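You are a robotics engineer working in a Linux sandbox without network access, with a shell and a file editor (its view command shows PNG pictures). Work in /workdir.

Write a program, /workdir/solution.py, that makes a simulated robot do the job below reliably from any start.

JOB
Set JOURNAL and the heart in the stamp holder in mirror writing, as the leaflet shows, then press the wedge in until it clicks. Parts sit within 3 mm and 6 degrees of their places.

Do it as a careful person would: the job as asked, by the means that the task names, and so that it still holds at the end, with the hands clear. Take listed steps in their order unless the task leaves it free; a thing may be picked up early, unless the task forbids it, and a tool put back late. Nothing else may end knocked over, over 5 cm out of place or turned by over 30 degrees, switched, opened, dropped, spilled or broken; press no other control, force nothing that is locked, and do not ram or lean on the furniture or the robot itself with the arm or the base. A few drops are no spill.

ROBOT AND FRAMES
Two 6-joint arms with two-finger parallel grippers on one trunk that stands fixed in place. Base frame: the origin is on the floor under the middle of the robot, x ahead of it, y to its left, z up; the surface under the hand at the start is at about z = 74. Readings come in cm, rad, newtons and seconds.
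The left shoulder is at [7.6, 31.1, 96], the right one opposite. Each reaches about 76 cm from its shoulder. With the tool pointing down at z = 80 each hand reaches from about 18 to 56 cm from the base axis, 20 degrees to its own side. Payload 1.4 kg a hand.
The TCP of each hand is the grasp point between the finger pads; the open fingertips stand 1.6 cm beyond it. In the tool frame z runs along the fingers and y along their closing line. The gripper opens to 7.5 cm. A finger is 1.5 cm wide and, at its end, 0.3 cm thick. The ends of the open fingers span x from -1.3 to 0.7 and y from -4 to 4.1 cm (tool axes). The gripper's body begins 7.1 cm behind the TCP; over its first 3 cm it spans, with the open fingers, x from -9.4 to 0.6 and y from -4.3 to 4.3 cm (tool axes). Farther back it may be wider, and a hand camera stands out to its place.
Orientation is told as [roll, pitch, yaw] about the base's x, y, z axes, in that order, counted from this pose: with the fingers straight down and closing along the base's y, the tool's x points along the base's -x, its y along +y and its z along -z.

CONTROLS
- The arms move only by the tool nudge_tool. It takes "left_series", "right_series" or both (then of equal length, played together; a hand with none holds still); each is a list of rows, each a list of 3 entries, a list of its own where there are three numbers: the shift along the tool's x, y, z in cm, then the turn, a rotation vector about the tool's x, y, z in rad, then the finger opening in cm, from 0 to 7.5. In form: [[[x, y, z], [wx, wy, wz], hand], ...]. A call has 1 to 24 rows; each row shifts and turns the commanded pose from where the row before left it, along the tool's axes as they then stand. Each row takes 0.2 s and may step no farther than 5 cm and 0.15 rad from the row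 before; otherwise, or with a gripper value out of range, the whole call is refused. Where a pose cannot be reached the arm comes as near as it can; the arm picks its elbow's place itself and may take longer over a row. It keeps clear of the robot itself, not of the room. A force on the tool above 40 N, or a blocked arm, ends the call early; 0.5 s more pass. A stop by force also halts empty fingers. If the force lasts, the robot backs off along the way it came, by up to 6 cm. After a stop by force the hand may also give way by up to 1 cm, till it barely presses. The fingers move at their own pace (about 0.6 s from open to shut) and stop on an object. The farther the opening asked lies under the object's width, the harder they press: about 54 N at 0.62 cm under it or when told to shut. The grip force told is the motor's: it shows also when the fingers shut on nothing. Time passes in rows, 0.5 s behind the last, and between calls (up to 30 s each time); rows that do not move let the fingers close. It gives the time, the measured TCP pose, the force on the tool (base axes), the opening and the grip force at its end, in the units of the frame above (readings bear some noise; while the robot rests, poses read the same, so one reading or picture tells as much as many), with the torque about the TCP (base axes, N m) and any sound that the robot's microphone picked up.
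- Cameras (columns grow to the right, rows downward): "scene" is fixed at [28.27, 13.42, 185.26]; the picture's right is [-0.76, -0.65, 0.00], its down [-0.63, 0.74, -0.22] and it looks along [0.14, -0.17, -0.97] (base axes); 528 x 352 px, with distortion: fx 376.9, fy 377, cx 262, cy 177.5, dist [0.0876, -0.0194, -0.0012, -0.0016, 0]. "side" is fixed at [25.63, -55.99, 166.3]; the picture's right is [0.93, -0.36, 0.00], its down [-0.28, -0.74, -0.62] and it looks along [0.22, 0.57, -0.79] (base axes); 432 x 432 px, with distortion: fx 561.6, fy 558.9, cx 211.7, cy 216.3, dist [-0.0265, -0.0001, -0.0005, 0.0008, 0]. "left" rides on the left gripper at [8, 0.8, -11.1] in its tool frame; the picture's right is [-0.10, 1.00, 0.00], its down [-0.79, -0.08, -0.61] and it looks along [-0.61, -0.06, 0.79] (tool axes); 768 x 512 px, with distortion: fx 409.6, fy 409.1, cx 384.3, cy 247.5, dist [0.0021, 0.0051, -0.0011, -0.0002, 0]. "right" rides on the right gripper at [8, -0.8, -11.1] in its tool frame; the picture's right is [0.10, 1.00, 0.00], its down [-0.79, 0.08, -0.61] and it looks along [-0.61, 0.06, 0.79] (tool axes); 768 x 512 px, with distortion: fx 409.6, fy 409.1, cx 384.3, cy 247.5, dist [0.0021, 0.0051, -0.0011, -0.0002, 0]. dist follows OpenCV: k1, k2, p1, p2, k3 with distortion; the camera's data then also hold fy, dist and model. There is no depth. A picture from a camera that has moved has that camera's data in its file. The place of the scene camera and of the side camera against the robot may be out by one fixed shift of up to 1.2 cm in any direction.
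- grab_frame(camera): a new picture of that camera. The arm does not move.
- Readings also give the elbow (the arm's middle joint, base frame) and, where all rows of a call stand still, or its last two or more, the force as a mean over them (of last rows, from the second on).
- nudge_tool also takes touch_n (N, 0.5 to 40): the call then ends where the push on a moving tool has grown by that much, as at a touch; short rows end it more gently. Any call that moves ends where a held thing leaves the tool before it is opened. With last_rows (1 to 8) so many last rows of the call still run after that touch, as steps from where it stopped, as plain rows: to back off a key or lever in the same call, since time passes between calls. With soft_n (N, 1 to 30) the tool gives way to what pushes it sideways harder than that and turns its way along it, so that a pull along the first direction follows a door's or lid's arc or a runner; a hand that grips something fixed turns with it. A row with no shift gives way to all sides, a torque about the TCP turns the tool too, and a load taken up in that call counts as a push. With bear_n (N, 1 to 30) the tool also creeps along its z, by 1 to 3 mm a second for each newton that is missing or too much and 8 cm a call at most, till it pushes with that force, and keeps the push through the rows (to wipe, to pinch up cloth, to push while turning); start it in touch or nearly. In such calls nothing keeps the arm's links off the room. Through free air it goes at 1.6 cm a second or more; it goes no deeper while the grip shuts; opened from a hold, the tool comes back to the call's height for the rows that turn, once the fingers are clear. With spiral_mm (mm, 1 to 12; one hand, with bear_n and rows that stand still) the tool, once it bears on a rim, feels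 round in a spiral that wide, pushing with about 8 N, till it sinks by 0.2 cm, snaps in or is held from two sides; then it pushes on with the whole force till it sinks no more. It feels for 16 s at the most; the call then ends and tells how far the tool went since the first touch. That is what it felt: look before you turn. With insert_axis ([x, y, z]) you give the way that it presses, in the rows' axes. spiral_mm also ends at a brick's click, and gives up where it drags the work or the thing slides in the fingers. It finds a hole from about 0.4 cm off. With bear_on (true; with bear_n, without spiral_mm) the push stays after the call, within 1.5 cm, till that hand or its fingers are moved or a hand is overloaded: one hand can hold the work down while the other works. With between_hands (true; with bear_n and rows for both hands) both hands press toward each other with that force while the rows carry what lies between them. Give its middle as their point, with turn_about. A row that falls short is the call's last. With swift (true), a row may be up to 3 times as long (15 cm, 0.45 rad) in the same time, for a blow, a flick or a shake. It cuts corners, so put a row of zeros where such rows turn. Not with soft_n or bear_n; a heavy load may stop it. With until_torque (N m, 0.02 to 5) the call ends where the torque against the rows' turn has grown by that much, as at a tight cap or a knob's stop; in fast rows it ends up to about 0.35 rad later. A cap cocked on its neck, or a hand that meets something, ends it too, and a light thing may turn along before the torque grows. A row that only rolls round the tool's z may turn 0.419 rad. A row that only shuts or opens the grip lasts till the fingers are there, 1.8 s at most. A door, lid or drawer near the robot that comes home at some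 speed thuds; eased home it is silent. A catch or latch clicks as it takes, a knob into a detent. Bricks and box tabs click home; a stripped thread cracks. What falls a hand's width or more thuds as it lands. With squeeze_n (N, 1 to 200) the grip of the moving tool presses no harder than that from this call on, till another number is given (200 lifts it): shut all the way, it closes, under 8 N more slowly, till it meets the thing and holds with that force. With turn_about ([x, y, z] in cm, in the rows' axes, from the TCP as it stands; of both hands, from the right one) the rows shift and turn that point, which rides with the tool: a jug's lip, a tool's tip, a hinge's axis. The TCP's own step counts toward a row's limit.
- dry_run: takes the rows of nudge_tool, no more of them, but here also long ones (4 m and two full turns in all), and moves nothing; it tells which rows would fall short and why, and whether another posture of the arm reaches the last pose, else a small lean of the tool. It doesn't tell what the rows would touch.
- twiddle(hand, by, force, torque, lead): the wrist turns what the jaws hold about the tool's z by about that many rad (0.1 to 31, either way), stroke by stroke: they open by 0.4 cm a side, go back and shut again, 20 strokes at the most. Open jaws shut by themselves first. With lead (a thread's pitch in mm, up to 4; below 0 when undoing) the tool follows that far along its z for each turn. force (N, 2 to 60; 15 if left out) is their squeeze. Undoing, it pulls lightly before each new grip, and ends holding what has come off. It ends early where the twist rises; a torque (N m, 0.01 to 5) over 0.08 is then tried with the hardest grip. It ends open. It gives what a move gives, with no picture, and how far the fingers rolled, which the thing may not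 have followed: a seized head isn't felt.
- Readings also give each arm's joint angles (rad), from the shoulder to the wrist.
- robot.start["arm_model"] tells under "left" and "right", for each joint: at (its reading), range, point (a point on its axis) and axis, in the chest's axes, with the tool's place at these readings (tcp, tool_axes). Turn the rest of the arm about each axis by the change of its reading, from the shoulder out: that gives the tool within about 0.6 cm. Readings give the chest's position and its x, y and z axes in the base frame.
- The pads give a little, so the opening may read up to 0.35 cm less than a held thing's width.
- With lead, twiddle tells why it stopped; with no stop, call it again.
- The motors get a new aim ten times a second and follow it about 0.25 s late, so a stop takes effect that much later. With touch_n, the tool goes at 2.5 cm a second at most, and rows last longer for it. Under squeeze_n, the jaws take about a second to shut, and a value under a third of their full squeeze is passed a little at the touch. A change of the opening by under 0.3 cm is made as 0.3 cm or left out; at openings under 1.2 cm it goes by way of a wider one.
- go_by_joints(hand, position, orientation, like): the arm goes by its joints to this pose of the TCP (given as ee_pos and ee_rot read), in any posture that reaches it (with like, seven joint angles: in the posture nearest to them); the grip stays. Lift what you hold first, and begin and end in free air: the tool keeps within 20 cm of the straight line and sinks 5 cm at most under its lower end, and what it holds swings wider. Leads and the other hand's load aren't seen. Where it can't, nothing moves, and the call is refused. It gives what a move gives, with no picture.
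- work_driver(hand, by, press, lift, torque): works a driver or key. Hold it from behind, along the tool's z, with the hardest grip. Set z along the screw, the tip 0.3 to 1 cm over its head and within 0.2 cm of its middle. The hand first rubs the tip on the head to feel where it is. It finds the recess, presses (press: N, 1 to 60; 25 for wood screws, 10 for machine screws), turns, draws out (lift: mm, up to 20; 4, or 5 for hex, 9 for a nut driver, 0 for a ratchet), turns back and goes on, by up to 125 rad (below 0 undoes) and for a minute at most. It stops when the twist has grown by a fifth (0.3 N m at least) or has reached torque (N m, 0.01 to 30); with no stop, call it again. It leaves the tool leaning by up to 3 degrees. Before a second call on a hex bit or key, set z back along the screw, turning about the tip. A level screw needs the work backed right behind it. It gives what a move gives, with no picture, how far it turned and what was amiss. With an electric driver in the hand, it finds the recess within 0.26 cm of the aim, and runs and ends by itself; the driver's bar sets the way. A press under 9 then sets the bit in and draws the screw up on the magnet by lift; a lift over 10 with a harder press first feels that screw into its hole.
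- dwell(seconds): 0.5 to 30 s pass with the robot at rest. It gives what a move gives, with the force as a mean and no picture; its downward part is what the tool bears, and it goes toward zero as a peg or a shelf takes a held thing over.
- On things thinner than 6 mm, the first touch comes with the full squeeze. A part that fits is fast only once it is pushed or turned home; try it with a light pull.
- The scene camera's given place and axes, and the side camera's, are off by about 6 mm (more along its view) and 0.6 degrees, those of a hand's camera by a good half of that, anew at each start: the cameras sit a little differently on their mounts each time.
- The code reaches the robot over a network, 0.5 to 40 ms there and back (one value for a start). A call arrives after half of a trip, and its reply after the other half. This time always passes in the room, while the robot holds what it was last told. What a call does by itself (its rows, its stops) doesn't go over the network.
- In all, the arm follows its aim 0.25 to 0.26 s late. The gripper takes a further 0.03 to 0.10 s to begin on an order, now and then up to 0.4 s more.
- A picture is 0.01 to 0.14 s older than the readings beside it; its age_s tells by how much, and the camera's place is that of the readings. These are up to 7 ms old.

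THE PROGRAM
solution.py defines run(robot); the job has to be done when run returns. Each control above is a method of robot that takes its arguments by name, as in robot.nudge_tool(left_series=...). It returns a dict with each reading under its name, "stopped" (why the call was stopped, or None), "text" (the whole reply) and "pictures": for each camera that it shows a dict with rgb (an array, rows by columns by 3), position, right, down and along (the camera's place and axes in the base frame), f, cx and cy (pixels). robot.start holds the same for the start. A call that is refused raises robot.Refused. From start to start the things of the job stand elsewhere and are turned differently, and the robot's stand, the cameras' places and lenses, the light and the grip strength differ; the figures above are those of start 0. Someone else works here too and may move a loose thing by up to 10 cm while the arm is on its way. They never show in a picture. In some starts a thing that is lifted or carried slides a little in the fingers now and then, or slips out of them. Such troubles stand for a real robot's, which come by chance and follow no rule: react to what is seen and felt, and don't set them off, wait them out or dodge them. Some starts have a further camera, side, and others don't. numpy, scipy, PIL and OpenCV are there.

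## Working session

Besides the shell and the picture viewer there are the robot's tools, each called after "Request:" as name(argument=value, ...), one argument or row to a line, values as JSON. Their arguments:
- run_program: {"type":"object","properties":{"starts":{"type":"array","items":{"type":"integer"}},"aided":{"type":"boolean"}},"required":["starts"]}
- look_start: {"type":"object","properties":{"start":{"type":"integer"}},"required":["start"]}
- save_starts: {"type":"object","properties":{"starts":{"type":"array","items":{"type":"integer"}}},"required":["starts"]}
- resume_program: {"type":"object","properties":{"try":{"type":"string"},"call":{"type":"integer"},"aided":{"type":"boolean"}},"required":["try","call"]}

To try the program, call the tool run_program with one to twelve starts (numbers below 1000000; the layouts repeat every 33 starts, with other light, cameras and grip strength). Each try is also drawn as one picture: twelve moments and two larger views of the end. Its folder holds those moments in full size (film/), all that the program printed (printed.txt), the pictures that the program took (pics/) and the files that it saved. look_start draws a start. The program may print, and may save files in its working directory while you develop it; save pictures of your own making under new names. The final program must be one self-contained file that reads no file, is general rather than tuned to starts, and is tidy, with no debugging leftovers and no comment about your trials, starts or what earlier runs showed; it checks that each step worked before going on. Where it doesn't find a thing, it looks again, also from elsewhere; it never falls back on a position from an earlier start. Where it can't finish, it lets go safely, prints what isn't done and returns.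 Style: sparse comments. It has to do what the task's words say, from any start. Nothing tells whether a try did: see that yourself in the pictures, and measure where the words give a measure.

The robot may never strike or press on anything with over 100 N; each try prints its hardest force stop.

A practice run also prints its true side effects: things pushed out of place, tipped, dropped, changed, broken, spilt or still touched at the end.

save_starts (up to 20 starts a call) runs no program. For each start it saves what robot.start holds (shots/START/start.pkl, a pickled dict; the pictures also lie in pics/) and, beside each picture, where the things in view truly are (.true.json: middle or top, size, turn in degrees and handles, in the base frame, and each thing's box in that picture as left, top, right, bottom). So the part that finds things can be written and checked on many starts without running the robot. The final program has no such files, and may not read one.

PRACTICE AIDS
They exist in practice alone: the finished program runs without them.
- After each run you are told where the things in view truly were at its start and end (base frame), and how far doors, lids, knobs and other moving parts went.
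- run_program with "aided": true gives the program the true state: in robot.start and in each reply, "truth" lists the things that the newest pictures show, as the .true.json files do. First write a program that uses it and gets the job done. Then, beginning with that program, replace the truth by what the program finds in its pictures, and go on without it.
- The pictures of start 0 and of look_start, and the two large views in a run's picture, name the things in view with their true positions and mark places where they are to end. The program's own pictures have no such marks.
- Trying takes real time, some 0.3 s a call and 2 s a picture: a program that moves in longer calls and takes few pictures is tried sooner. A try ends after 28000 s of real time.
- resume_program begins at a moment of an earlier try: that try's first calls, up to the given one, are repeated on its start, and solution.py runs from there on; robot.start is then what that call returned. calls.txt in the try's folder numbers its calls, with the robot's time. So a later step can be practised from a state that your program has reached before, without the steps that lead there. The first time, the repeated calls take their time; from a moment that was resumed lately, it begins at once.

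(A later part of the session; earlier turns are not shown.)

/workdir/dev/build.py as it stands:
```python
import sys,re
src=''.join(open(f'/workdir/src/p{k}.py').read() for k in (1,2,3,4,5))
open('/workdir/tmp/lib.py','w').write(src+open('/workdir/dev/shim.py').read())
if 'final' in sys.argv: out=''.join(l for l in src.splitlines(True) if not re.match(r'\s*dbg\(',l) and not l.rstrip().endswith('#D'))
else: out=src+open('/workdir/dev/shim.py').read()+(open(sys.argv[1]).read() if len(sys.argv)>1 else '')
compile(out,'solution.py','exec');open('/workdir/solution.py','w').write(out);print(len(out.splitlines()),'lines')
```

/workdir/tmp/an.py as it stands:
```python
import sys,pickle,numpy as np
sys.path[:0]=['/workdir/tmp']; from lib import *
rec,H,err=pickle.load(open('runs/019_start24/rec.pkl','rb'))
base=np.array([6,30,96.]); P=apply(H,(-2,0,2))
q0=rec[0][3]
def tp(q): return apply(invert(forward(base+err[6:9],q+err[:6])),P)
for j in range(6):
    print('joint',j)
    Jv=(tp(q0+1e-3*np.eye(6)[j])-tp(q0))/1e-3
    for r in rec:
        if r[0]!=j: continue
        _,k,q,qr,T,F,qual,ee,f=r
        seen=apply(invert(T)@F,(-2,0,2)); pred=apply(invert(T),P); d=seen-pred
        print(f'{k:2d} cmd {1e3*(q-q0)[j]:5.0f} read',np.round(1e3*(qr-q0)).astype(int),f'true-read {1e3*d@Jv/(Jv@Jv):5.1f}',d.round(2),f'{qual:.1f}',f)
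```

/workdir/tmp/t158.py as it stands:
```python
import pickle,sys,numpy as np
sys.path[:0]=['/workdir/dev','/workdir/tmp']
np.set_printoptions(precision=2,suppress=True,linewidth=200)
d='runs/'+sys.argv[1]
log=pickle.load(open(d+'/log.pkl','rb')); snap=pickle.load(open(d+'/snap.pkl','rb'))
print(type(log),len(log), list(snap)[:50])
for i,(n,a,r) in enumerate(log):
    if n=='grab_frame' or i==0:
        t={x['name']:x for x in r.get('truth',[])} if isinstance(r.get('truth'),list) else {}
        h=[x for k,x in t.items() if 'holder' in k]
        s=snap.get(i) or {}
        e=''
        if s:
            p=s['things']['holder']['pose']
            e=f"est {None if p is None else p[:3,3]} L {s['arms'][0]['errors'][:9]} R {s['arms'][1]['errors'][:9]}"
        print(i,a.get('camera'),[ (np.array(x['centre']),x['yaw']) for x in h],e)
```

```bash
cd /workdir && python tmp/t158.py 045_start158 | cut -c1-90 | awk 'NR>1' | awk '{k=$3$4$5$6$7$8; if(k!=p) print; p=k}'; grep -v -e like -e ends -e hand -e look runs/045_start158/dbg.txt | cut -c1-150 | tail -75
```

```text
0 None [(array([31. ,  0.8, 75. ]), -91.0)] 
21 left [(array([31.1,  0.4, 75. ]), -91.0)] est [30.73  3.04 74.01] L [0.01 0.02 0.01 0.0
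45 right [(array([31.1, -0.1, 75. ]), -91.0)] est [30.52 -0.53 74.01] L [0.01 0.02 0.01 0.
67 right [(array([31.2, -0.4, 75. ]), -91.0)] est [30.55 -1.05 74.01] L [0.01 0.02 0.01 0.
99 left [(array([31.3, -0.9, 75. ]), -90.0)] est [30.8   1.76 74.03] L [0.01 0.02 0.01 0.0
127 left [(array([31.3, -1.4, 75. ]), -90.0)] est [30.77  1.23 74.05] L [0.   0.02 0.01 0.
151 left [(array([31.4, -1.8, 75. ]), -91.0)] est [30.8   0.68 74.05] L [0.   0.02 0.   0.
175 right [(array([31.4, -2. , 75. ]), -91.0)] est [30.81 -2.7  74.05] L [0.   0.02 0.   0
182 right [(array([31.3, -2. , 75.1]), -91.0)] est [30.81 -2.88 74.05] L [0.   0.02 0.   0
184 right [(array([32.1, -1.2, 77.1]), -109.0)] est [30.81 -2.88 74.05] L [0.   0.02 0.   
189 right [(array([32.2, -1.4, 75. ]), -109.0)] est [31.64 -2.06 74.  ] L [0.   0.02 0.   
226 left [(array([31.9,  0. , 77. ]), -73.0)] est [31.74  0.79 73.99] L [0.   0.02 0.   0.
231 left [(array([32.1, -0.1, 75. ]), -73.0)] est [31.57  2.09 74.  ] L [0.   0.02 0.   0.
 67 PICK N left [44.71 24.05 74.4 ] -1.84 tilt 0.00 span 1.80 at [-0.36  0.    3.19]
 76  at grip [-0.02 -0.05  0.08]
 77  shut 1.69 [-0.   -0.13  0.16]
 80 INSERT N [-3.32 -0.57  4.49] 0.46
 80 find holder [30.83 -1.34]
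 86 INSERT N [-3.35 -0.16  4.5 ] 0.06
 88   lower 2.85 [-0.05 -0.05  0.02] [0.2, 0.5, 0.3]
 89   hover [-0.05 -0.04  2.85]
 91   ready [0.07 0.   2.58]
 92   lower 1.60 [-0.09 -0.09  0.04] [1.0, -0.2, 0.4]
 94   slid [0.28 0.03 1.64] [1.1, -0.3, -0.4]
 95   lower 1.00 [-0.01  0.02  0.36] [1.6, -1.5, 4.4]
 99 find N [30.85  1.74]
103 PICK A left [51.85 27.82 74.39] -1.83 tilt 0.00 span 1.80 at [-0.41  0.    3.19]
109  at grip [-0.   -0.13  0.05]
110  shut 1.69 [-0.   -0.11  0.02]
113 INSERT A [-3.08 -0.15  4.55] 0.06
115   lower 2.85 [ 0.03 -0.02  0.08] [0.0, 0.2, 0.5]
116   hover [0.02 0.09 2.92]
118   ready [0.02 0.05 2.65]
119   lower 1.60 [-0.08 -0.01  0.04] [-0.1, 0.5, 0.0]
122   slid [0.26 0.04 1.68] [2.2, -1.0, -0.2]
123   lower 1.00 [-0.    0.03  0.42] [0.8, -0.1, 3.7]
127 PICK L left [46.04 29.39 74.39] -1.83 tilt 0.00 span 1.80 at [-0.47  0.    3.19]
133  at grip [-0.01 -0.13  0.07]
134  shut 1.69 [-0.01 -0.21  0.1 ]
137 INSERT L [-3.28 -0.07  4.6 ] 0.06
139   lower 2.85 [-0.04  0.03 -0.04] [0.3, 0.1, 1.3]
140   hover [-0.07  0.04  2.8 ]
142   ready [-0.03  0.04  2.63]
143   lower 1.60 [-0.08 -0.04 -0.05] [0.6, -1.1, 0.8]
146   slid [0.14 0.05 1.48] [0.9, 0.5, 0.0]
147   lower 1.00 [-0.06  0.06  0.33] [-0.8, 1.6, 3.0]
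151 PICK heart right [ 46.29 -30.43  74.39] -1.86 tilt 0.00 span 1.80 at [-0.04  0.    3.19]
157  at grip [-0.03 -0.01 -0.06]
158  shut 1.69 [-0.04  0.04 -0.03]
159    wedge 2.31 [ 44.7  -35.58  74.35]
161 INSERT heart [ 3.47 -0.12  4.65] 0.07
164   lower 2.85 [ 0.06 -0.1  -0.08] [-0.9, -0.5, -0.4]
165   hover [ 0.06 -0.06  2.73]
168   ready [ 0.05 -0.01  2.57]
169   lower 1.60 [0.06 0.01 0.11] [-0.6, -0.5, 1.0]
170   slid [0.23 0.02 1.63] [2.1, 3.5, -0.2]
171   lower 1.00 [-0.03  0.06  0.31] [0.6, 2.0, 1.1]
175 PICK holder right [30.86 -2.94 74.05] -1.56 tilt 0.00 span 3.64 at [ 0.1  -0.    2.45]
180  at grip [-0.07  0.05 -0.1 ]
181  shut 3.52 [-0.01  0.03 -0.03]
182 PUT holder [31.5 -2.  74. ] -1.87
185   down [ 0.15 -0.06  0.06]
189 PICK wedge right [ 44.71 -35.71  74.4 ] 1.28 tilt 0.00 span 1.80 at [-0.3   0.    2.99]
192    wedge 2.43 [ 44.72 -35.51  74.63]
195  at grip [0.01 0.   0.04]
196  shut 1.66 [0.01 0.01 0.05]
201 INSERT wedge [ 4.18 -0.1   4.63] 0.07
203   lower 2.85 [-0.07  0.06  0.13] [0.5, -0.6, 0.9]
204   hover [-0.08  0.12  2.9 ]
206   ready [-0.07  0.02  2.54]
207   lower 1.60 [-0.17  0.05  0.26] [0.3, 0.3, 1.0]
207   slid [0.18 0.05 1.86] [0.3, 0.3, 1.0]
209   lower 1.12 [ 0.12 -0.01  0.3 ] [0.1, 0.6, 1.8]
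213    wedge top 1.00
216    wedge top 1.00
216 PICK holder left [31.67  0.8  74.01] -1.89 tilt 0.00 span 3.64 at [-0.1   0.    2.45]
222  at grip [ 0.05 -0.09  0.04]
223  shut 3.54 [-0.01  0.01  0.03]
224 PUT holder [31.5  2.  74. ] -1.27
227   down [ 0.06  0.09 -0.07]
233    wedge top 1.00
236   press 8 [-6.34  0.01  3.28] [-0.2, 0.4, 8.3] False
237   press 12 [-6.34  0.02  3.24] [0.9, -0.9, 11.6] False
238   press 16 [-6.37 -0.02  3.18] [-1.1, -0.9, 14.3] False
239   press 20 [-6.41 -0.03  3.09] [0.7, -1.1, 19.8] False
240 HEARD ['heard: snap']
240   press 24 [-6.38 -0.02  2.99] [0.2, 0.7, 21.9] True
244    wedge top 1.00
```

```bash
cd /workdir && for d in runs/03[3-6]_* runs/043_* runs/044_*; do [ -f $d/dbg.txt ] && awk -v d=$d '/slid/{n++} /PICK holder/{ if(n>0) s=s" "n":"$5$6$7 } END{ if(s!="") print d, s}' $d/dbg.txt; done; ls -d runs/03[3-6]_* runs/043_* runs/044_* | wc -l
```

```text
runs/036_start124  1:[27.43-6.5774.01]
runs/036_start129  1:[27.31-6.8974.02]
runs/036_start90  5:[33.710.2374.02]
runs/043_start155  1:[27.984.1674.01]
runs/044_start158  1:[30.3-3.7374.03]
runs/044_start162  1:[27.24-8.7374.02]
67
```

```bash
cd /workdir && python dev/build.py
```

```text
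1789 lines
```

Request:
run_program(
  starts=[158,166,167,168,169,170,171,172,173,174,175,176],
  aided=true,
)

```text
start 158: the program ran to its end; ended at 443 s after 280 calls; force stops 0; side effects: none; picture: runs/046_start158/film.png
truly, at the start (base frame, cm): stamp holder middle [55.5, -4.0, 75.0], turned 82.0 degrees; letter j block middle [49.4, 14.5, 75.6], turned -106.0 degrees; letter o block middle [43.7, 16.1, 75.6], turned -106.0 degrees; letter u block middle [47.8, -24.5, 75.6], turned -108.0 degrees; letter r block middle [53.6, -26.4, 75.6], turned -108.0 degrees; letter n block middle [45.2, 21.4, 75.6], turned -106.0 degrees; letter a block middle [52.4, 25.1, 75.6], turned -106.0 degrees; letter l block middle [46.7, 26.7, 75.6], turned -106.0 degrees; heart block middle [46.2, -29.8, 75.6], turned -108.0 degrees; locking wedge middle [44.5, -35.0, 75.5], turned -108.0 degrees; letter t block middle [50.2, -36.8, 75.6], turned -108.0 degrees; white type tray middle [49.0, -30.7, 74.4], turned -108.0 degrees; letter s block middle [51.9, -31.6, 75.6], turned -108.0 degrees; grey type tray middle [48.0, 20.6, 74.4], turned -106.0 degrees; letter e block middle [50.9, 19.8, 75.6], turned -106.0 degrees
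truly, at the end (base frame, cm): stamp holder middle [30.7, -1.7, 75.0], turned -92.0 degrees; letter j block middle [30.4, -8.0, 76.2], turned -91.0 degrees; letter o block middle [30.5, -6.6, 76.2], turned -92.0 degrees; letter u block middle [30.5, -4.9, 76.2], turned -92.0 degrees; letter r block middle [30.6, -3.3, 76.2], turned -92.0 degrees; letter n block middle [30.7, -1.6, 76.2], turned -92.0 degrees; letter a block middle [30.7, 0.0, 76.2], turned -92.0 degrees; letter l block middle [30.8, 1.5, 76.2], turned -91.0 degrees; heart block middle [30.8, 3.0, 76.2], turned -93.0 degrees; locking wedge middle [30.9, 4.5, 76.1], turned 88.0 degrees; letter t block middle [50.2, -36.8, 75.6], turned -108.0 degrees; white type tray middle [49.0, -30.7, 74.4], turned -108.0 degrees; letter s block middle [51.9, -31.6, 75.6], turned -108.0 degrees; grey type tray middle [48.0, 20.6, 74.4], turned -106.0 degrees; letter e block middle [50.9, 19.8, 75.6], turned -106.0 degrees
done
calls 281 real 419

start 166: the program ran to its end; ended at 419 s after 273 calls; force stops 0; side effects: none; picture: runs/046_start166/film.png
truly, at the start (base frame, cm): stamp holder middle [49.2, 13.3, 75.0], turned 22.0 degrees; letter j block middle [54.2, 25.7, 75.6], turned -82.0 degrees; letter o block middle [48.3, 24.8, 75.6], turned -82.0 degrees; letter u block middle [39.3, -4.2, 75.6], turned -61.0 degrees; letter r block middle [44.6, -1.3, 75.6], turned -61.0 degrees; letter n block middle [47.4, 30.2, 75.6], turned -82.0 degrees; letter a block middle [52.6, 36.5, 75.6], turned -82.0 degrees; letter l block middle [46.6, 35.7, 75.6], turned -82.0 degrees; heart block middle [42.0, -9.0, 75.6], turned -61.0 degrees; locking wedge middle [44.7, -13.8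, 75.5], turned -61.0 degrees; grey type tray middle [50.4, 30.7, 74.4], turned -82.0 degrees; letter e block middle [53.4, 31.1, 75.6], turned -82.0 degrees; letter t block middle [49.9, -10.9, 75.6], turned -61.0 degrees; letter s block middle [47.2, -6.1, 75.6], turned -61.0 degrees; white type tray middle [44.6, -7.5, 74.4], turned -61.0 degrees
truly, at the end (base frame, cm): stamp holder middle [30.8, -1.3, 75.0], turned -88.0 degrees; letter j block middle [31.1, -7.6, 76.2], turned -88.0 degrees; letter o block middle [31.0, -6.2, 76.2], turned -88.0 degrees; letter u block middle [31.0, -4.5, 76.2], turned -88.0 degrees; letter r block middle [30.9, -2.9, 76.2], turned -88.0 degrees; letter n block middle [30.8, -1.2, 76.2], turned -88.0 degrees; letter a block middle [30.8, 0.4, 76.2], turned -88.0 degrees; letter l block middle [30.7, 1.9, 76.2], turned -88.0 degrees; heart block middle [30.7, 3.4, 76.2], turned -88.0 degrees; locking wedge middle [30.6, 4.9, 76.1], turned 92.0 degrees; grey type tray middle [50.4, 30.7, 74.4], turned -82.0 degrees; letter e block middle [53.4, 31.1, 75.6], turned -82.0 degrees
the holder slipped out of the fingers
done
calls 274 real 413

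start 167: the program ran to its end; ended at 475 s after 306 calls; force stops 0; side effects: none; picture: runs/046_start167/film.png
truly, at the start (base frame, cm): stamp holder middle [55.2, -7.9, 75.0], turned -91.0 degrees; letter j block middle [41.8, 19.5, 75.6], turned -127.0 degrees; letter o block middle [37.1, 23.2, 75.6], turned -127.0 degrees; letter u block middle [40.7, -15.8, 75.6], turned -103.0 degrees; letter r block middle [46.6, -17.1, 75.6], turned -103.0 degrees; letter n block middle [40.4, 27.6, 75.6], turned -127.0 degrees; letter a block middle [48.5, 28.3, 75.6], turned -127.0 degrees; letter l block middle [43.7, 31.9, 75.6], turned -127.0 degrees; heart block middle [39.5, -21.1, 75.6], turned -103.0 degrees; locking wedge middle [38.3, -26.5, 75.5], turned -103.0 degrees; letter s block middle [45.4, -22.4, 75.6], turned -103.0 degrees; white type tray middle [42.5, -21.8, 74.4], turned -103.0 degrees; letter t block middle [44.2, -27.8, 75.6], turned -103.0 degrees; letter e block middle [45.2, 23.9, 75.6], turned -127.0 degrees; grey type tray middle [42.8, 25.7, 74.4], turned -127.0 degrees
truly, at the end (base frame, cm): stamp holder middle [30.9, -1.5, 75.0], turned -90.0 degrees; letter j block middle [31.0, -7.9, 76.2], turned -90.0 degrees; letter o block middle [31.0, -6.4, 76.2], turned -90.0 degrees; letter u block middle [31.0, -4.8, 76.2], turned -90.0 degrees; letter r block middle [30.9, -3.2, 76.2], turned -90.0 degrees; letter n block middle [30.9, -1.5, 76.2], turned -90.0 degrees; letter a block middle [30.9, 0.1, 76.2], turned -90.0 degrees; letter l block middle [30.9, 1.6, 76.2], turned -90.0 degrees; heart block middle [30.9, 3.1, 76.2], turned -89.0 degrees; locking wedge middle [30.9, 4.7, 76.1], turned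 91.0 degrees; letter t block middle [44.2, -27.8, 75.6], turned -103.0 degrees; grey type tray middle [42.8, 25.7, 74.4], turned -127.0 degrees; letter e block middle [45.2, 23.9, 75.6], turned -127.0 degrees; white type tray middle [42.5, -21.8, 74.4], turned -103.0 degrees; letter s block middle [45.4, -22.4, 75.6], turned -103.0 degrees
done
calls 307 real 456

start 168: the program ran to its end; ended at 467 s after 301 calls; force stops 0; side effects: none; picture: runs/046_start168/film.png
truly, at the start (base frame, cm): stamp holder middle [49.8, 0.0, 75.0], turned 56.0 degrees; letter j block middle [51.8, 18.5, 75.6], turned -110.0 degrees; letter o block middle [46.1, 20.6, 75.6], turned -110.0 degrees; letter u block middle [51.7, -17.8, 75.6], turned -95.0 degrees; letter r block middle [57.6, -18.4, 75.6], turned -95.0 degrees; letter n block middle [48.0, 25.7, 75.6], turned -110.0 degrees; letter a block middle [55.6, 28.8, 75.6], turned -110.0 degrees; letter l block middle [49.9, 30.9, 75.6], turned -110.0 degrees; heart block middle [51.2, -23.3, 75.6], turned -95.0 degrees; locking wedge middle [50.7, -28.8, 75.5], turned -95.0 degrees; letter t block middle [56.6, -29.3, 75.6], turned -95.0 degrees; white type tray middle [54.2, -23.6, 74.4], turned -95.0 degrees; grey type tray middle [50.9, 24.7, 74.4], turned -110.0 degrees; letter s block middle [57.1, -23.9, 75.6], turned -95.0 degrees; letter e block middle [53.7, 23.7, 75.6], turned -110.0 degrees
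truly, at the end (base frame, cm): stamp holder middle [30.9, -1.1, 75.0], turned -90.0 degrees; letter j block middle [31.0, -7.5, 76.2], turned -89.0 degrees; letter o block middle [31.0, -6.0, 76.2], turned -90.0 degrees; letter u block middle [31.0, -4.3, 76.2], turned -90.0 degrees; letter r block middle [31.0, -2.7, 76.2], turned -90.0 degrees; letter n block middle [30.9, -1.0, 76.2], turned -89.0 degrees; letter a block middle [30.9, 0.6, 76.2], turned -89.0 degrees; letter l block middle [30.9, 2.1, 76.2], turned -89.0 degrees; heart block middle [30.9, 3.6, 76.2], turned -89.0 degrees; locking wedge middle [30.9, 5.2, 76.1], turned 90.0 degrees; grey type tray middle [50.9, 24.7, 74.4], turned -110.0 degrees; letter t block middle [56.6, -29.3, 75.6], turned -95.0 degrees; letter e block middle [53.7, 23.7, 75.6], turned -110.0 degrees; white type tray middle [54.2, -23.6, 74.4], turned -95.0 degrees; letter s block middle [57.1, -23.9, 75.6], turned -95.0 degrees
done
calls 302 real 445

start 169: the program ran to its end; ended at 489 s after 310 calls; force stops 0; side effects: none; picture: runs/046_start169/film.png
truly, at the start (base frame, cm): stamp holder middle [56.4, 2.2, 75.0], turned -174.0 degrees; letter j block middle [48.1, 15.4, 75.6], turned -125.0 degrees; letter o block middle [43.2, 18.8, 75.6], turned -125.0 degrees; letter u block middle [36.4, -16.5, 75.6], turned -69.0 degrees; letter r block middle [42.0, -14.4, 75.6], turned -69.0 degrees; letter n block middle [46.3, 23.3, 75.6], turned -125.0 degrees; letter a block middle [54.4, 24.4, 75.6], turned -125.0 degrees; letter l block middle [49.5, 27.8, 75.6], turned -125.0 degrees; heart block middle [38.4, -21.7, 75.6], turned -69.0 degrees; locking wedge middle [40.4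, -26.8, 75.5], turned -69.0 degrees; letter s block middle [44.0, -19.5, 75.6], turned -69.0 degrees; white type tray middle [41.2, -20.6, 74.4], turned -69.0 degrees; letter t block middle [46.0, -24.6, 75.6], turned -69.0 degrees; grey type tray middle [48.8, 21.6, 74.4], turned -125.0 degrees
truly, at the end (base frame, cm): stamp holder middle [31.5, -1.2, 75.0], turned -89.0 degrees; letter j block middle [31.5, -7.6, 76.2], turned -90.0 degrees; letter o block middle [31.5, -6.1, 76.2], turned -89.0 degrees; letter u block middle [31.5, -4.4, 76.2], turned -89.0 degrees; letter r block middle [31.5, -2.8, 76.2], turned -89.0 degrees; letter n block middle [31.4, -1.2, 76.2], turned -89.0 degrees; letter a block middle [31.4, 0.5, 76.2], turned -89.0 degrees; letter l block middle [31.4, 2.0, 76.2], turned -89.0 degrees; heart block middle [31.4, 3.4, 76.2], turned -90.0 degrees; locking wedge middle [31.4, 5.0, 76.1], turned 90.0 degrees; letter t block middle [46.0, -24.6, 75.6], turned -69.0 degrees; white type tray middle [41.2, -20.6, 74.4], turned -69.0 degrees; letter s block middle [44.0, -19.5, 75.6], turned -69.0 degrees; grey type tray middle [48.8, 21.6, 74.4], turned -125.0 degrees; letter e block middle [51.3, 19.9, 75.6], turned -125.0 degrees
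done
calls 311 real 460

start 170: the program ran to its end; ended at 463 s after 303 calls; force stops 0; side effects: none; picture: runs/046_start170/film.png
truly, at the start (base frame, cm): stamp holder middle [48.7, 2.4, 75.0], turned 45.0 degrees; letter j block middle [58.2, 22.3, 75.6], turned -94.0 degrees; letter o block middle [52.3, 22.8, 75.6], turned -94.0 degrees; letter u block middle [48.5, -15.6, 75.6], turned -108.0 degrees; letter r block middle [54.2, -17.5, 75.6], turned -108.0 degrees; letter n block middle [52.7, 28.3, 75.6], turned -94.0 degrees; letter a block middle [59.1, 33.3, 75.6], turned -94.0 degrees; letter l block middle [53.1, 33.8, 75.6], turned -94.0 degrees; heart block middle [46.8, -20.8, 75.6], turned -108.0 degrees; locking wedge middle [45.1, -26.1, 75.5], turned -108.0 degrees; letter t block middle [50.8, -27.9, 75.6], turned -108.0 degrees; white type tray middle [49.6, -21.8, 74.4], turned -108.0 degrees; letter s block middle [52.5, -22.7, 75.6], turned -108.0 degrees; grey type tray middle [55.7, 28.0, 74.4], turned -94.0 degrees; letter e block middle [58.7, 27.8, 75.6], turned -94.0 degrees
truly, at the end (base frame, cm): stamp holder middle [31.1, -1.1, 75.0], turned -90.0 degrees; letter j block middle [31.2, -7.5, 76.2], turned -90.0 degrees; letter o block middle [31.2, -6.0, 76.2], turned -90.0 degrees; letter u block middle [31.1, -4.3, 76.2], turned -90.0 degrees; letter r block middle [31.1, -2.7, 76.2], turned -90.0 degrees; letter n block middle [31.1, -1.1, 76.2], turned -90.0 degrees; letter a block middle [31.1, 0.6, 76.2], turned -90.0 degrees; letter l block middle [31.1, 2.1, 76.2], turned -90.0 degrees; heart block middle [31.1, 3.5, 76.2], turned -90.0 degrees; locking wedge middle [31.1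, 5.2, 76.1], turned -90.0 degrees; letter t block middle [50.8, -27.9, 75.6], turned -108.0 degrees; white type tray middle [49.6, -21.8, 74.4], turned -108.0 degrees; grey type tray middle [55.7, 28.0, 74.4], turned -94.0 degrees; letter s block middle [52.5, -22.7, 75.6], turned -108.0 degrees; letter e block middle [58.7, 27.8, 75.6], turned -94.0 degrees
done
calls 304 real 447

start 171: the program ran to its end; ended at 578 s after 342 calls; force stops 0; side effects: none; picture: runs/046_start171/film.png
truly, at the start (base frame, cm): stamp holder middle [62.4, -7.7, 75.0], turned 57.0 degrees; letter j block middle [49.2, 7.1, 75.6], turned -101.0 degrees; letter o block middle [43.3, 8.3, 75.6], turned -101.0 degrees; letter u block middle [57.2, -26.5, 75.6], turned -83.0 degrees; letter r block middle [63.1, -25.7, 75.6], turned -83.0 degrees; letter n block middle [44.4, 13.7, 75.6], turned -101.0 degrees; letter a block middle [51.4, 17.9, 75.6], turned -101.0 degrees; letter l block middle [45.5, 19.1, 75.6], turned -101.0 degrees; heart block middle [57.9, -32.0, 75.6], turned -83.0 degrees; locking wedge middle [58.6, -37.4, 75.5], turned -83.0 degrees; grey type tray middle [47.3, 13.1, 74.4], turned -101.0 degrees; letter e block middle [50.3, 12.5, 75.6], turned -101.0 degrees
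truly, at the end (base frame, cm): stamp holder middle [31.5, -2.9, 75.0], turned -93.0 degrees; letter j block middle [31.2, -9.3, 76.2], turned -93.0 degrees; letter o block middle [31.2, -7.8, 76.2], turned -92.0 degrees; letter u block middle [31.3, -6.1, 76.2], turned -92.0 degrees; letter r block middle [31.4, -4.5, 76.2], turned -92.0 degrees; letter n block middle [31.5, -2.8, 76.2], turned -92.0 degrees; letter a block middle [31.6, -1.2, 76.2], turned -92.0 degrees; letter l block middle [31.6, 0.3, 76.2], turned -93.0 degrees; heart block middle [31.7, 1.8, 76.2], turned -93.0 degrees; locking wedge middle [31.7, 3.3, 76.1], turned -93.0 degrees; white type tray middle [60.9, -31.6, 74.4], turned -83.0 degrees; letter t block middle [64.6, -36.6, 75.6], turned -83.0 degrees
done
calls 343 real 533

start 172: the program ran to its end; ended at 476 s after 304 calls; force stops 0; side effects: none; picture: runs/046_start172/film.png
truly, at the start (base frame, cm): stamp holder middle [57.5, 2.4, 75.0], turned 104.0 degrees; letter j block middle [57.0, 22.4, 75.6], turned -95.0 degrees; letter o block middle [51.0, 23.0, 75.6], turned -95.0 degrees; letter u block middle [42.6, -20.5, 75.6], turned -93.0 degrees; letter r block middle [48.6, -20.7, 75.6], turned -93.0 degrees; letter n block middle [51.5, 28.5, 75.6], turned -95.0 degrees; letter a block middle [58.0, 33.4, 75.6], turned -95.0 degrees; letter l block middle [52.0, 33.9, 75.6], turned -95.0 degrees; heart block middle [42.4, -26.0, 75.6], turned -93.0 degrees; locking wedge middle [42.1, -31.5, 75.5], turned -93.0 degrees; white type tray middle [45.4, -26.1, 74.4], turned -93.0 degrees; letter s block middle [48.4, -26.2, 75.6], turned -93.0 degrees; letter t block middle [48.1, -31.7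, 75.6], turned -93.0 degrees; grey type tray middle [54.5, 28.2, 74.4], turned -95.0 degrees; letter e block middle [57.5, 27.9, 75.6], turned -95.0 degrees
truly, at the end (base frame, cm): stamp holder middle [30.5, -0.8, 75.0], turned -88.0 degrees; letter j block middle [30.7, -7.2, 76.2], turned -88.0 degrees; letter o block middle [30.6, -5.7, 76.2], turned -88.0 degrees; letter u block middle [30.6, -4.0, 76.2], turned -88.0 degrees; letter r block middle [30.5, -2.4, 76.2], turned -88.0 degrees; letter n block middle [30.5, -0.8, 76.2], turned -88.0 degrees; letter a block middle [30.4, 0.9, 76.2], turned -88.0 degrees; letter l block middle [30.3, 2.4, 76.2], turned -88.0 degrees; heart block middle [30.3, 3.8, 76.2], turned -88.0 degrees; locking wedge middle [30.2, 5.4, 76.1], turned 92.0 degrees; letter t block middle [48.1, -31.7, 75.6], turned -93.0 degrees; white type tray middle [45.4, -26.1, 74.4], turned -93.0 degrees; letter s block middle [48.4, -26.2, 75.6], turned -93.0 degrees; grey type tray middle [54.5, 28.2, 74.4], turned -95.0 degrees; letter e block middle [57.5, 27.9, 75.6], turned -95.0 degrees
done
calls 305 real 465

start 173: the program ran to its end; ended at 392 s after 257 calls; force stops 0; side effects: none; picture: runs/046_start173/film.png
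truly, at the start (base frame, cm): stamp holder middle [51.2, 0.3, 75.0], turned -165.0 degrees; letter j block middle [50.6, 14.1, 75.6], turned -89.0 degrees; letter o block middle [44.6, 14.0, 75.6], turned -89.0 degrees; letter u block middle [38.5, -11.0, 75.6], turned -99.0 degrees; letter r block middle [44.4, -11.9, 75.6], turned -99.0 degrees; letter n block middle [44.4, 19.5, 75.6], turned -89.0 degrees; letter a block middle [50.3, 25.1, 75.6], turned -89.0 degrees; letter l block middle [44.3, 25.0, 75.6], turned -89.0 degrees; heart block middle [37.6, -16.4, 75.6], turned -99.0 degrees; locking wedge middle [36.7, -21.8, 75.5], turned -99.0 degrees; white type tray middle [40.5, -16.9, 74.4], turned -99.0 degrees; letter s block middle [43.5, -17.4, 75.6], turned -99.0 degrees; grey type tray middle [47.4, 19.5, 74.4], turned -89.0 degrees; letter e block middle [50.4, 19.6, 75.6], turned -89.0 degrees; letter t block middle [42.6, -22.8, 75.6], turned -99.0 degrees
truly, at the end (base frame, cm): stamp holder middle [30.1, -1.9, 75.0], turned -89.0 degrees; letter j block middle [30.2, -8.2, 76.2], turned -88.0 degrees; letter o block middle [30.2, -6.7, 76.2], turned -88.0 degrees; letter u block middle [30.2, -5.0, 76.2], turned -88.0 degrees; letter r block middle [30.1, -3.4, 76.2], turned -88.0 degrees; letter n block middle [30.1, -1.8, 76.2], turned -88.0 degrees; letter a block middle [30.0, -0.1, 76.2], turned -89.0 degrees; letter l block middle [30.0, 1.4, 76.2], turned -89.0 degrees; heart block middle [30.0, 2.9, 76.2], turned -89.0 degrees; locking wedge middle [29.9, 4.4, 76.1], turned -89.0 degrees; letter t block middle [42.6, -22.8, 75.6], turned -99.0 degrees; white type tray middle [40.5, -16.9, 74.4], turned -99.0 degrees; letter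 s block middle [43.5, -17.4, 75.6], turned -99.0 degrees; grey type tray middle [47.4, 19.5, 74.4], turned -89.0 degrees; letter e block middle [50.4, 19.6, 75.6], turned -89.0 degrees
done
calls 258 real 378

start 174: the program ran to its end; ended at 427 s after 271 calls; force stops 0; side effects: none; picture: runs/046_start174/film.png
truly, at the start (base frame, cm): stamp holder middle [53.2, 1.9, 75.0], turned -142.0 degrees; letter j block middle [48.2, 23.5, 75.6], turned -106.0 degrees; letter o block middle [42.4, 25.2, 75.6], turned -106.0 degrees; letter u block middle [42.5, -16.9, 75.6], turned -72.0 degrees; letter r block middle [48.2, -15.1, 75.6], turned -72.0 degrees; letter n block middle [44.0, 30.4, 75.6], turned -106.0 degrees; letter a block middle [51.3, 34.0, 75.6], turned -106.0 degrees; letter l block middle [45.5, 35.7, 75.6], turned -106.0 degrees; heart block middle [44.2, -22.2, 75.6], turned -72.0 degrees; locking wedge middle [45.9, -27.4, 75.5], turned -72.0 degrees; letter t block middle [51.6, -25.5, 75.6], turned -72.0 degrees; white type tray middle [47.0, -21.2, 74.4], turned -72.0 degrees; grey type tray middle [46.8, 29.6, 74.4], turned -106.0 degrees; letter s block middle [49.9, -20.3, 75.6], turned -72.0 degrees; letter e block middle [49.7, 28.8, 75.6], turned -106.0 degrees
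truly, at the end (base frame, cm): stamp holder middle [30.5, -1.7, 75.0], turned -90.0 degrees; letter j block middle [30.5, -8.1, 76.2], turned -90.0 degrees; letter o block middle [30.5, -6.6, 76.2], turned -90.0 degrees; letter u block middle [30.5, -4.9, 76.2], turned -90.0 degrees; letter r block middle [30.5, -3.3, 76.2], turned -90.0 degrees; letter n block middle [30.5, -1.7, 76.2], turned -90.0 degrees; letter a block middle [30.5, 0.0, 76.2], turned -89.0 degrees; letter l block middle [30.5, 1.5, 76.2], turned -89.0 degrees; heart block middle [30.5, 3.0, 76.2], turned -90.0 degrees; locking wedge middle [30.5, 4.6, 76.1], turned 91.0 degrees; grey type tray middle [46.8, 29.6, 74.4], turned -106.0 degrees; letter e block middle [49.7, 28.8, 75.6], turned -106.0 degrees; letter t block middle [51.6, -25.5, 75.6], turned -72.0 degrees; white type tray middle [47.0, -21.2, 74.4], turned -72.0 degrees; letter s block middle [49.9, -20.3, 75.6], turned -72.0 degrees
done
calls 272 real 401

start 175: the program ran to its end; ended at 422 s after 275 calls; force stops 0; side effects: none; picture: runs/046_start175/film.png
truly, at the start (base frame, cm): stamp holder middle [38.0, -5.6, 75.0], turned -66.0 degrees; letter j block middle [52.3, 20.5, 75.6], turned -58.0 degrees; letter o block middle [47.3, 17.3, 75.6], turned -58.0 degrees; letter u block middle [46.6, -26.8, 75.6], turned -122.0 degrees; letter r block middle [51.7, -30.0, 75.6], turned -122.0 degrees; letter n block middle [44.3, 21.9, 75.6], turned -58.0 degrees; letter a block middle [46.5, 29.8, 75.6], turned -58.0 degrees; letter l block middle [41.4, 26.6, 75.6], turned -58.0 degrees; heart block middle [43.7, -31.4, 75.6], turned -122.0 degrees; locking wedge middle [40.8, -36.1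, 75.5], turned -122.0 degrees; letter e block middle [49.4, 25.1, 75.6], turned -58.0 degrees; white type tray middle [46.2, -33.0, 74.4], turned -122.0 degrees; grey type tray middle [46.9, 23.5, 74.4], turned -58.0 degrees; letter s block middle [48.8, -34.6, 75.6], turned -122.0 degrees; letter t block middle [45.8, -39.3, 75.6], turned -122.0 degrees
truly, at the end (base frame, cm): stamp holder middle [29.9, -1.2, 75.0], turned -90.0 degrees; letter j block middle [29.9, -7.6, 76.2], turned -90.0 degrees; letter o block middle [29.9, -6.1, 76.2], turned -90.0 degrees; letter u block middle [29.9, -4.4, 76.2], turned -90.0 degrees; letter r block middle [29.9, -2.8, 76.2], turned -90.0 degrees; letter n block middle [29.9, -1.2, 76.2], turned -90.0 degrees; letter a block middle [30.0, 0.5, 76.2], turned -90.0 degrees; letter l block middle [30.0, 2.0, 76.2], turned -90.0 degrees; heart block middle [30.0, 3.5, 76.2], turned -90.0 degrees; locking wedge middle [30.0, 5.1, 76.1], turned -90.0 degrees; letter t block middle [45.8, -39.3, 75.6], turned -122.0 degrees; white type tray middle [46.2, -33.0, 74.4], turned -122.0 degrees; letter s block middle [48.8, -34.6, 75.6], turned -122.0 degrees; letter e block middle [49.4, 25.1, 75.6], turned -58.0 degrees; grey type tray middle [46.9, 23.5, 74.4], turned -58.0 degrees
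done
calls 276 real 410

start 176: the program ran to its end; ended at 514 s after 338 calls; force stops 0; side effects: none; picture: runs/046_start176/film.png
truly, at the start (base frame, cm): stamp holder middle [56.3, -3.6, 75.0], turned -163.0 degrees; letter j block middle [59.9, 17.8, 75.6], turned -60.0 degrees; letter o block middle [54.7, 14.8, 75.6], turned -60.0 degrees; letter u block middle [52.6, -19.9, 75.6], turned -102.0 degrees; letter r block middle [58.5, -21.1, 75.6], turned -102.0 degrees; letter n block middle [52.0, 19.6, 75.6], turned -60.0 degrees; letter a block middle [54.5, 27.4, 75.6], turned -60.0 degrees; letter l block middle [49.3, 24.4, 75.6], turned -60.0 degrees; heart block middle [51.5, -25.3, 75.6], turned -102.0 degrees; locking wedge middle [50.4, -30.7, 75.5], turned -102.0 degrees; letter t block middle [56.3, -31.9, 75.6], turned -102.0 degrees; white type tray middle [54.5, -25.9, 74.4], turned -102.0 degrees; letter s block middle [57.4, -26.5, 75.6], turned -102.0 degrees; grey type tray middle [54.6, 21.1, 74.4], turned -60.0 degrees; letter e block middle [57.2, 22.6, 75.6], turned -60.0 degrees
truly, at the end (base frame, cm): stamp holder middle [29.9, -4.0, 75.0], turned -92.0 degrees; letter j block middle [29.7, -10.4, 76.2], turned -92.0 degrees; letter o block middle [29.7, -8.9, 76.2], turned -92.0 degrees; letter u block middle [29.7, -7.2, 76.2], turned -92.0 degrees; letter r block middle [29.8, -5.6, 76.2], turned -92.0 degrees; letter n block middle [29.9, -4.0, 76.2], turned -92.0 degrees; letter a block middle [29.9, -2.3, 76.2], turned -92.0 degrees; letter l block middle [29.9, -0.8, 76.2], turned -92.0 degrees; heart block middle [30.0, 0.6, 76.2], turned -92.0 degrees; locking wedge middle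 [30.1, 2.3, 76.1], turned 88.0 degrees; letter t block middle [56.3, -31.9, 75.6], turned -102.0 degrees; white type tray middle [54.5, -25.9, 74.4], turned -102.0 degrees; letter s block middle [57.4, -26.5, 75.6], turned -102.0 degrees; grey type tray middle [54.6, 21.1, 74.4], turned -60.0 degrees
done
calls 339 real 479
```

```bash
cd /workdir && python dev/an.py 046; python dev/rel.py 046 | head -8; python dev/build.py final && awk 'length>100' solution.py | wc -l; grep -n -e dbg -e '#D' -e 'open(' -e pickle -e truth solution.py; grep -n '#' solution.py | grep -v -e '^[0-9]*:[#+.\- ]*$' | head -30; python -m pyflakes solution.py 2>&1 | head; cat src/p1.py | cut -c1-110 | head -75
```

```text
046_start158 11 picks 24 N 18:find holder 48:down0.37 74:find J 98:find O 168:find N 270:press
046_start166 11 picks 20 N 9:SURPRISE  29:STOP  29:find holder 66:find J 91:find O 163:find N 264:press
046_start167 13 picks 12 N 60:find J 88:find O 169:find N 299:press
046_start168 12 picks 24 N 67:find J 94:find O 183:find N 291:press
046_start169 14 picks 20 N 54:find J 82:find O 149:find N 202:repick L 204:repick L 301:press
046_start170 13 picks 20 N 70:find J 94:find O 121:find U 157:find R 181:find N 294:press
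046_start171 17 picks 16 N 37:find holder 41:SURPRISE  41:repick holder 45:find holder 49:repick holder 53:find holder 57:SURPRISE  57:repick holder 60:find holder 64:repick holder 68:SURPRISE  79:down1.15 83:SURPRISE  83:find holder 85:SURPRISE  106:find J 109:SURPRISE  114:repick O 136:find O 139:SURPRISE  223:find N 324:find holder 334:press
046_start172 13 picks 20 N 80:find J 107:find O 174:find N 295:press
046_start173 10 picks 16 N 54:find J 82:find O 150:find N 249:press
046_start174 10 picks 12 N 50:low1.60 J 57:find J 84:find O 155:find N 264:press
046_start175 12 picks 20 N 18:find holder 60:find J 85:find O 97:repick U 99:repick U 167:find N 266:press
046_start176 15 picks 28 N 18:repick holder 71:find J 111:find O 214:find N 239:find A 327:press
96
target [1. 1. 1. 1. 1. 1. 1. 1. 1.]
est [0.01 0.02 0.05 0.12 0.17 0.25 0.37 0.41 0.45]
true [-0.11 -0.08 -0.06 -0.02  0.02  0.05  0.1   0.26  0.28]
tips [1.2  1.23 1.29 1.4  1.46 1.51 1.62 1.66 1.69]
at [-0.15 -0.14 -0.11 -0.05  0.    0.04  0.07  0.09  0.11]
shut [-0.17 -0.16 -0.14 -0.03  0.04  0.09  0.17  0.22  0.27]
('046_start167', 'J', 'left') [ 1.    0.2   0.08  1.59 -0.05 -0.11 -0.6 ]
1708 lines
0
python3.13: No module named pyflakes
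"""Sets JOURNAL and the heart in the stamp holder and locks them with the wedge.

Units are cm, rad and N; poses are 4 x 4 matrices. The holder is first put where both
hands reach it upright. The hand cameras find every part and correct the arms' readings.
"""
import contextlib
import copy
import itertools
import re

import cv2
import numpy as np
from scipy.spatial.transform import Rotation

TABLE, TRAY, SAFE = 74.0, 74.4, 78.4
ZONE = np.array([[18.0, -52.0], [78.0, 52.0]])
WORK = np.array([30.5, 2.0])
TRUNK = 17.2

# The holder's red end is at its +x. Blocks stand in it with their axes along its axes.
HALF_LENGTH, HALF_WIDTH, RIM = 8.2, 1.82, 2.1
SLOT_END, SLOT_SIDE, FLOOR = 7.0, 1.02, 1.0
DEPTH, FACE = 1.8, 2.45
WIDTHS = {'J': 1.20, 'O': 1.72, 'U': 1.59, 'R': 1.63, 'N': 1.68, 'A': 1.57, 'L': 1.45,
          'heart': 1.52, 'E': 1.48, 'S': 1.30, 'T': 1.40}
LINE = ['J', 'O', 'U', 'R', 'N', 'A', 'L', 'heart']

# The mirrored faces from above, in the order of WIDTHS, 0.08 cm a cell.
FACES = """
.................. ........--........ .................. ..................
....-+++++-....... ....--++++++--.... .--+++-..--++++-.. .....--++++++++-..
...--+###+-....... ...-+#++-++##+-... ..-+++-..-++##+-.. ....-++++++###+--.
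....-+###-........ ..-+##--.--+##+-.. ..-++-....-+##+-.. ...-+##+--+###+-..
....-+###-........ .-+##+-....-###-.. ..-++-....-+##+-.. ...-###+---+##+-..
....-+###-........ .-###+.....-+##+.. ..-++-....-+##+-.. ...-###----+##+-..
....-+###-........ .+###-.....-+##+-. ..-++-....-+##+-.. ...-+##+---+##+-..
....-+###-........ .+###-.....-+###-. ..-++-....-+##+-.. ...-+##++-++##+-..
....-+###-........ .+###-.....-+###-. ..-++-....-+##+-.. ....-+###+####+-..
.....+###-........ .+###-.....-+###-. ..-++-....-+##+-.. ....-+####+###+-..
.....+###-........ .-###+.....-+##+.. ..-++-....-+##+-.. ....-+##+++###+-..
.....-###-........ .-+##+.....-###+.. ...++--...-+##+... ...-+###+--+##+-..
.....-###-.-+-.... ..+##+-...-+##+-.. ...-++----+###-... ...-+##+---+##+-..
.....-+##+-++-.... ..-+##+---++#+-... ...-+++--++##+-... .--+##+----+##+-..
......-+##+#+-.... ...--++++++++-.... ....--+++++++-.... .-++#+----++##+-..
.......--+++-..... .....-------...... ......------...... .------..-------..

.................. .................. .................. .....-......-.....
.-++++-...-+++++-. .......+++-....... ........-++++++-.. ..--+++----+++-...
.--##+-..-+###+-.. ......-+##+-...... ........--+###+-.. .--+###++++###+--.
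..-++-...-####+... ......-####+...... .........-+###-... .-+############+-.
..-++-.--#####+... .....-+####+-..... ..........+###-... .-##############-.
..-++---+#####+... .....-####+#-..... ..........+###-... .-##############-.
..-++--+###++#+... .....+###++++-.... ..........-###-... .-+############+-.
..-+#++###+--#+... ....-+###+-++-.... ..........-###-... .-+############+-.
..-+#+###+---#+... ....-###++-+#+.... ..........-###-... ..-+##########+-..
..-+#####-..-#+... ...-+####+++#+-... ..........-###-... ...-+########+-...
...+####-...-#+... ...-+###++++##-... .-.-......+###-... ....-+######+-....
...+###+....-#+... ...+###+----+#+... .--+-.....+###-... .....-++###+-.....
...+##+-....-#+... ..-+###------++-.. .--++-...-+###-... ......-++#+-......
...+#+-.....-#+-.. .--###+--...-+#-.. .--+#+----+###+-.. .......-++-.......
...++-.....-+#++-. .-+####+-...-+#+-. .--+##++++####+-.. ........--........
...--......-----.. .--++++-....--+--. .-.-------------.. ..................

.................. .......---........ ....-----------...
....+++++++++++-.. .....-+++++--..... ..-++++++++++++-..
...-+#++++####+-.. ....-++++++++-.... ..+#+++####+++#+..
...-++----+###-... ....-++---+##-.... ..++--++###+--++..
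...-+-----+###-... ....-+----+##+.... ..++---+##+---++..
....------+##+-... .....----++##+.... ..--.--+##+-..--..
.....-+---+##+-... .....--++####+.... ......-+##+-......
.....-#+++###+-... ....--+#####+-.... ......-+##+-......
.....-##+####+-... ....-+#####+-..... ......-+##+-......
.....-++--+##+-... ...-+###++---..... ......-+##+-......
.....-----+##+-... ...-+##+---.--.... ......-+##+-......
...--....-+##+-... ...-+#+--..--+.... ......-+##+-......grep: Invalid range end
```

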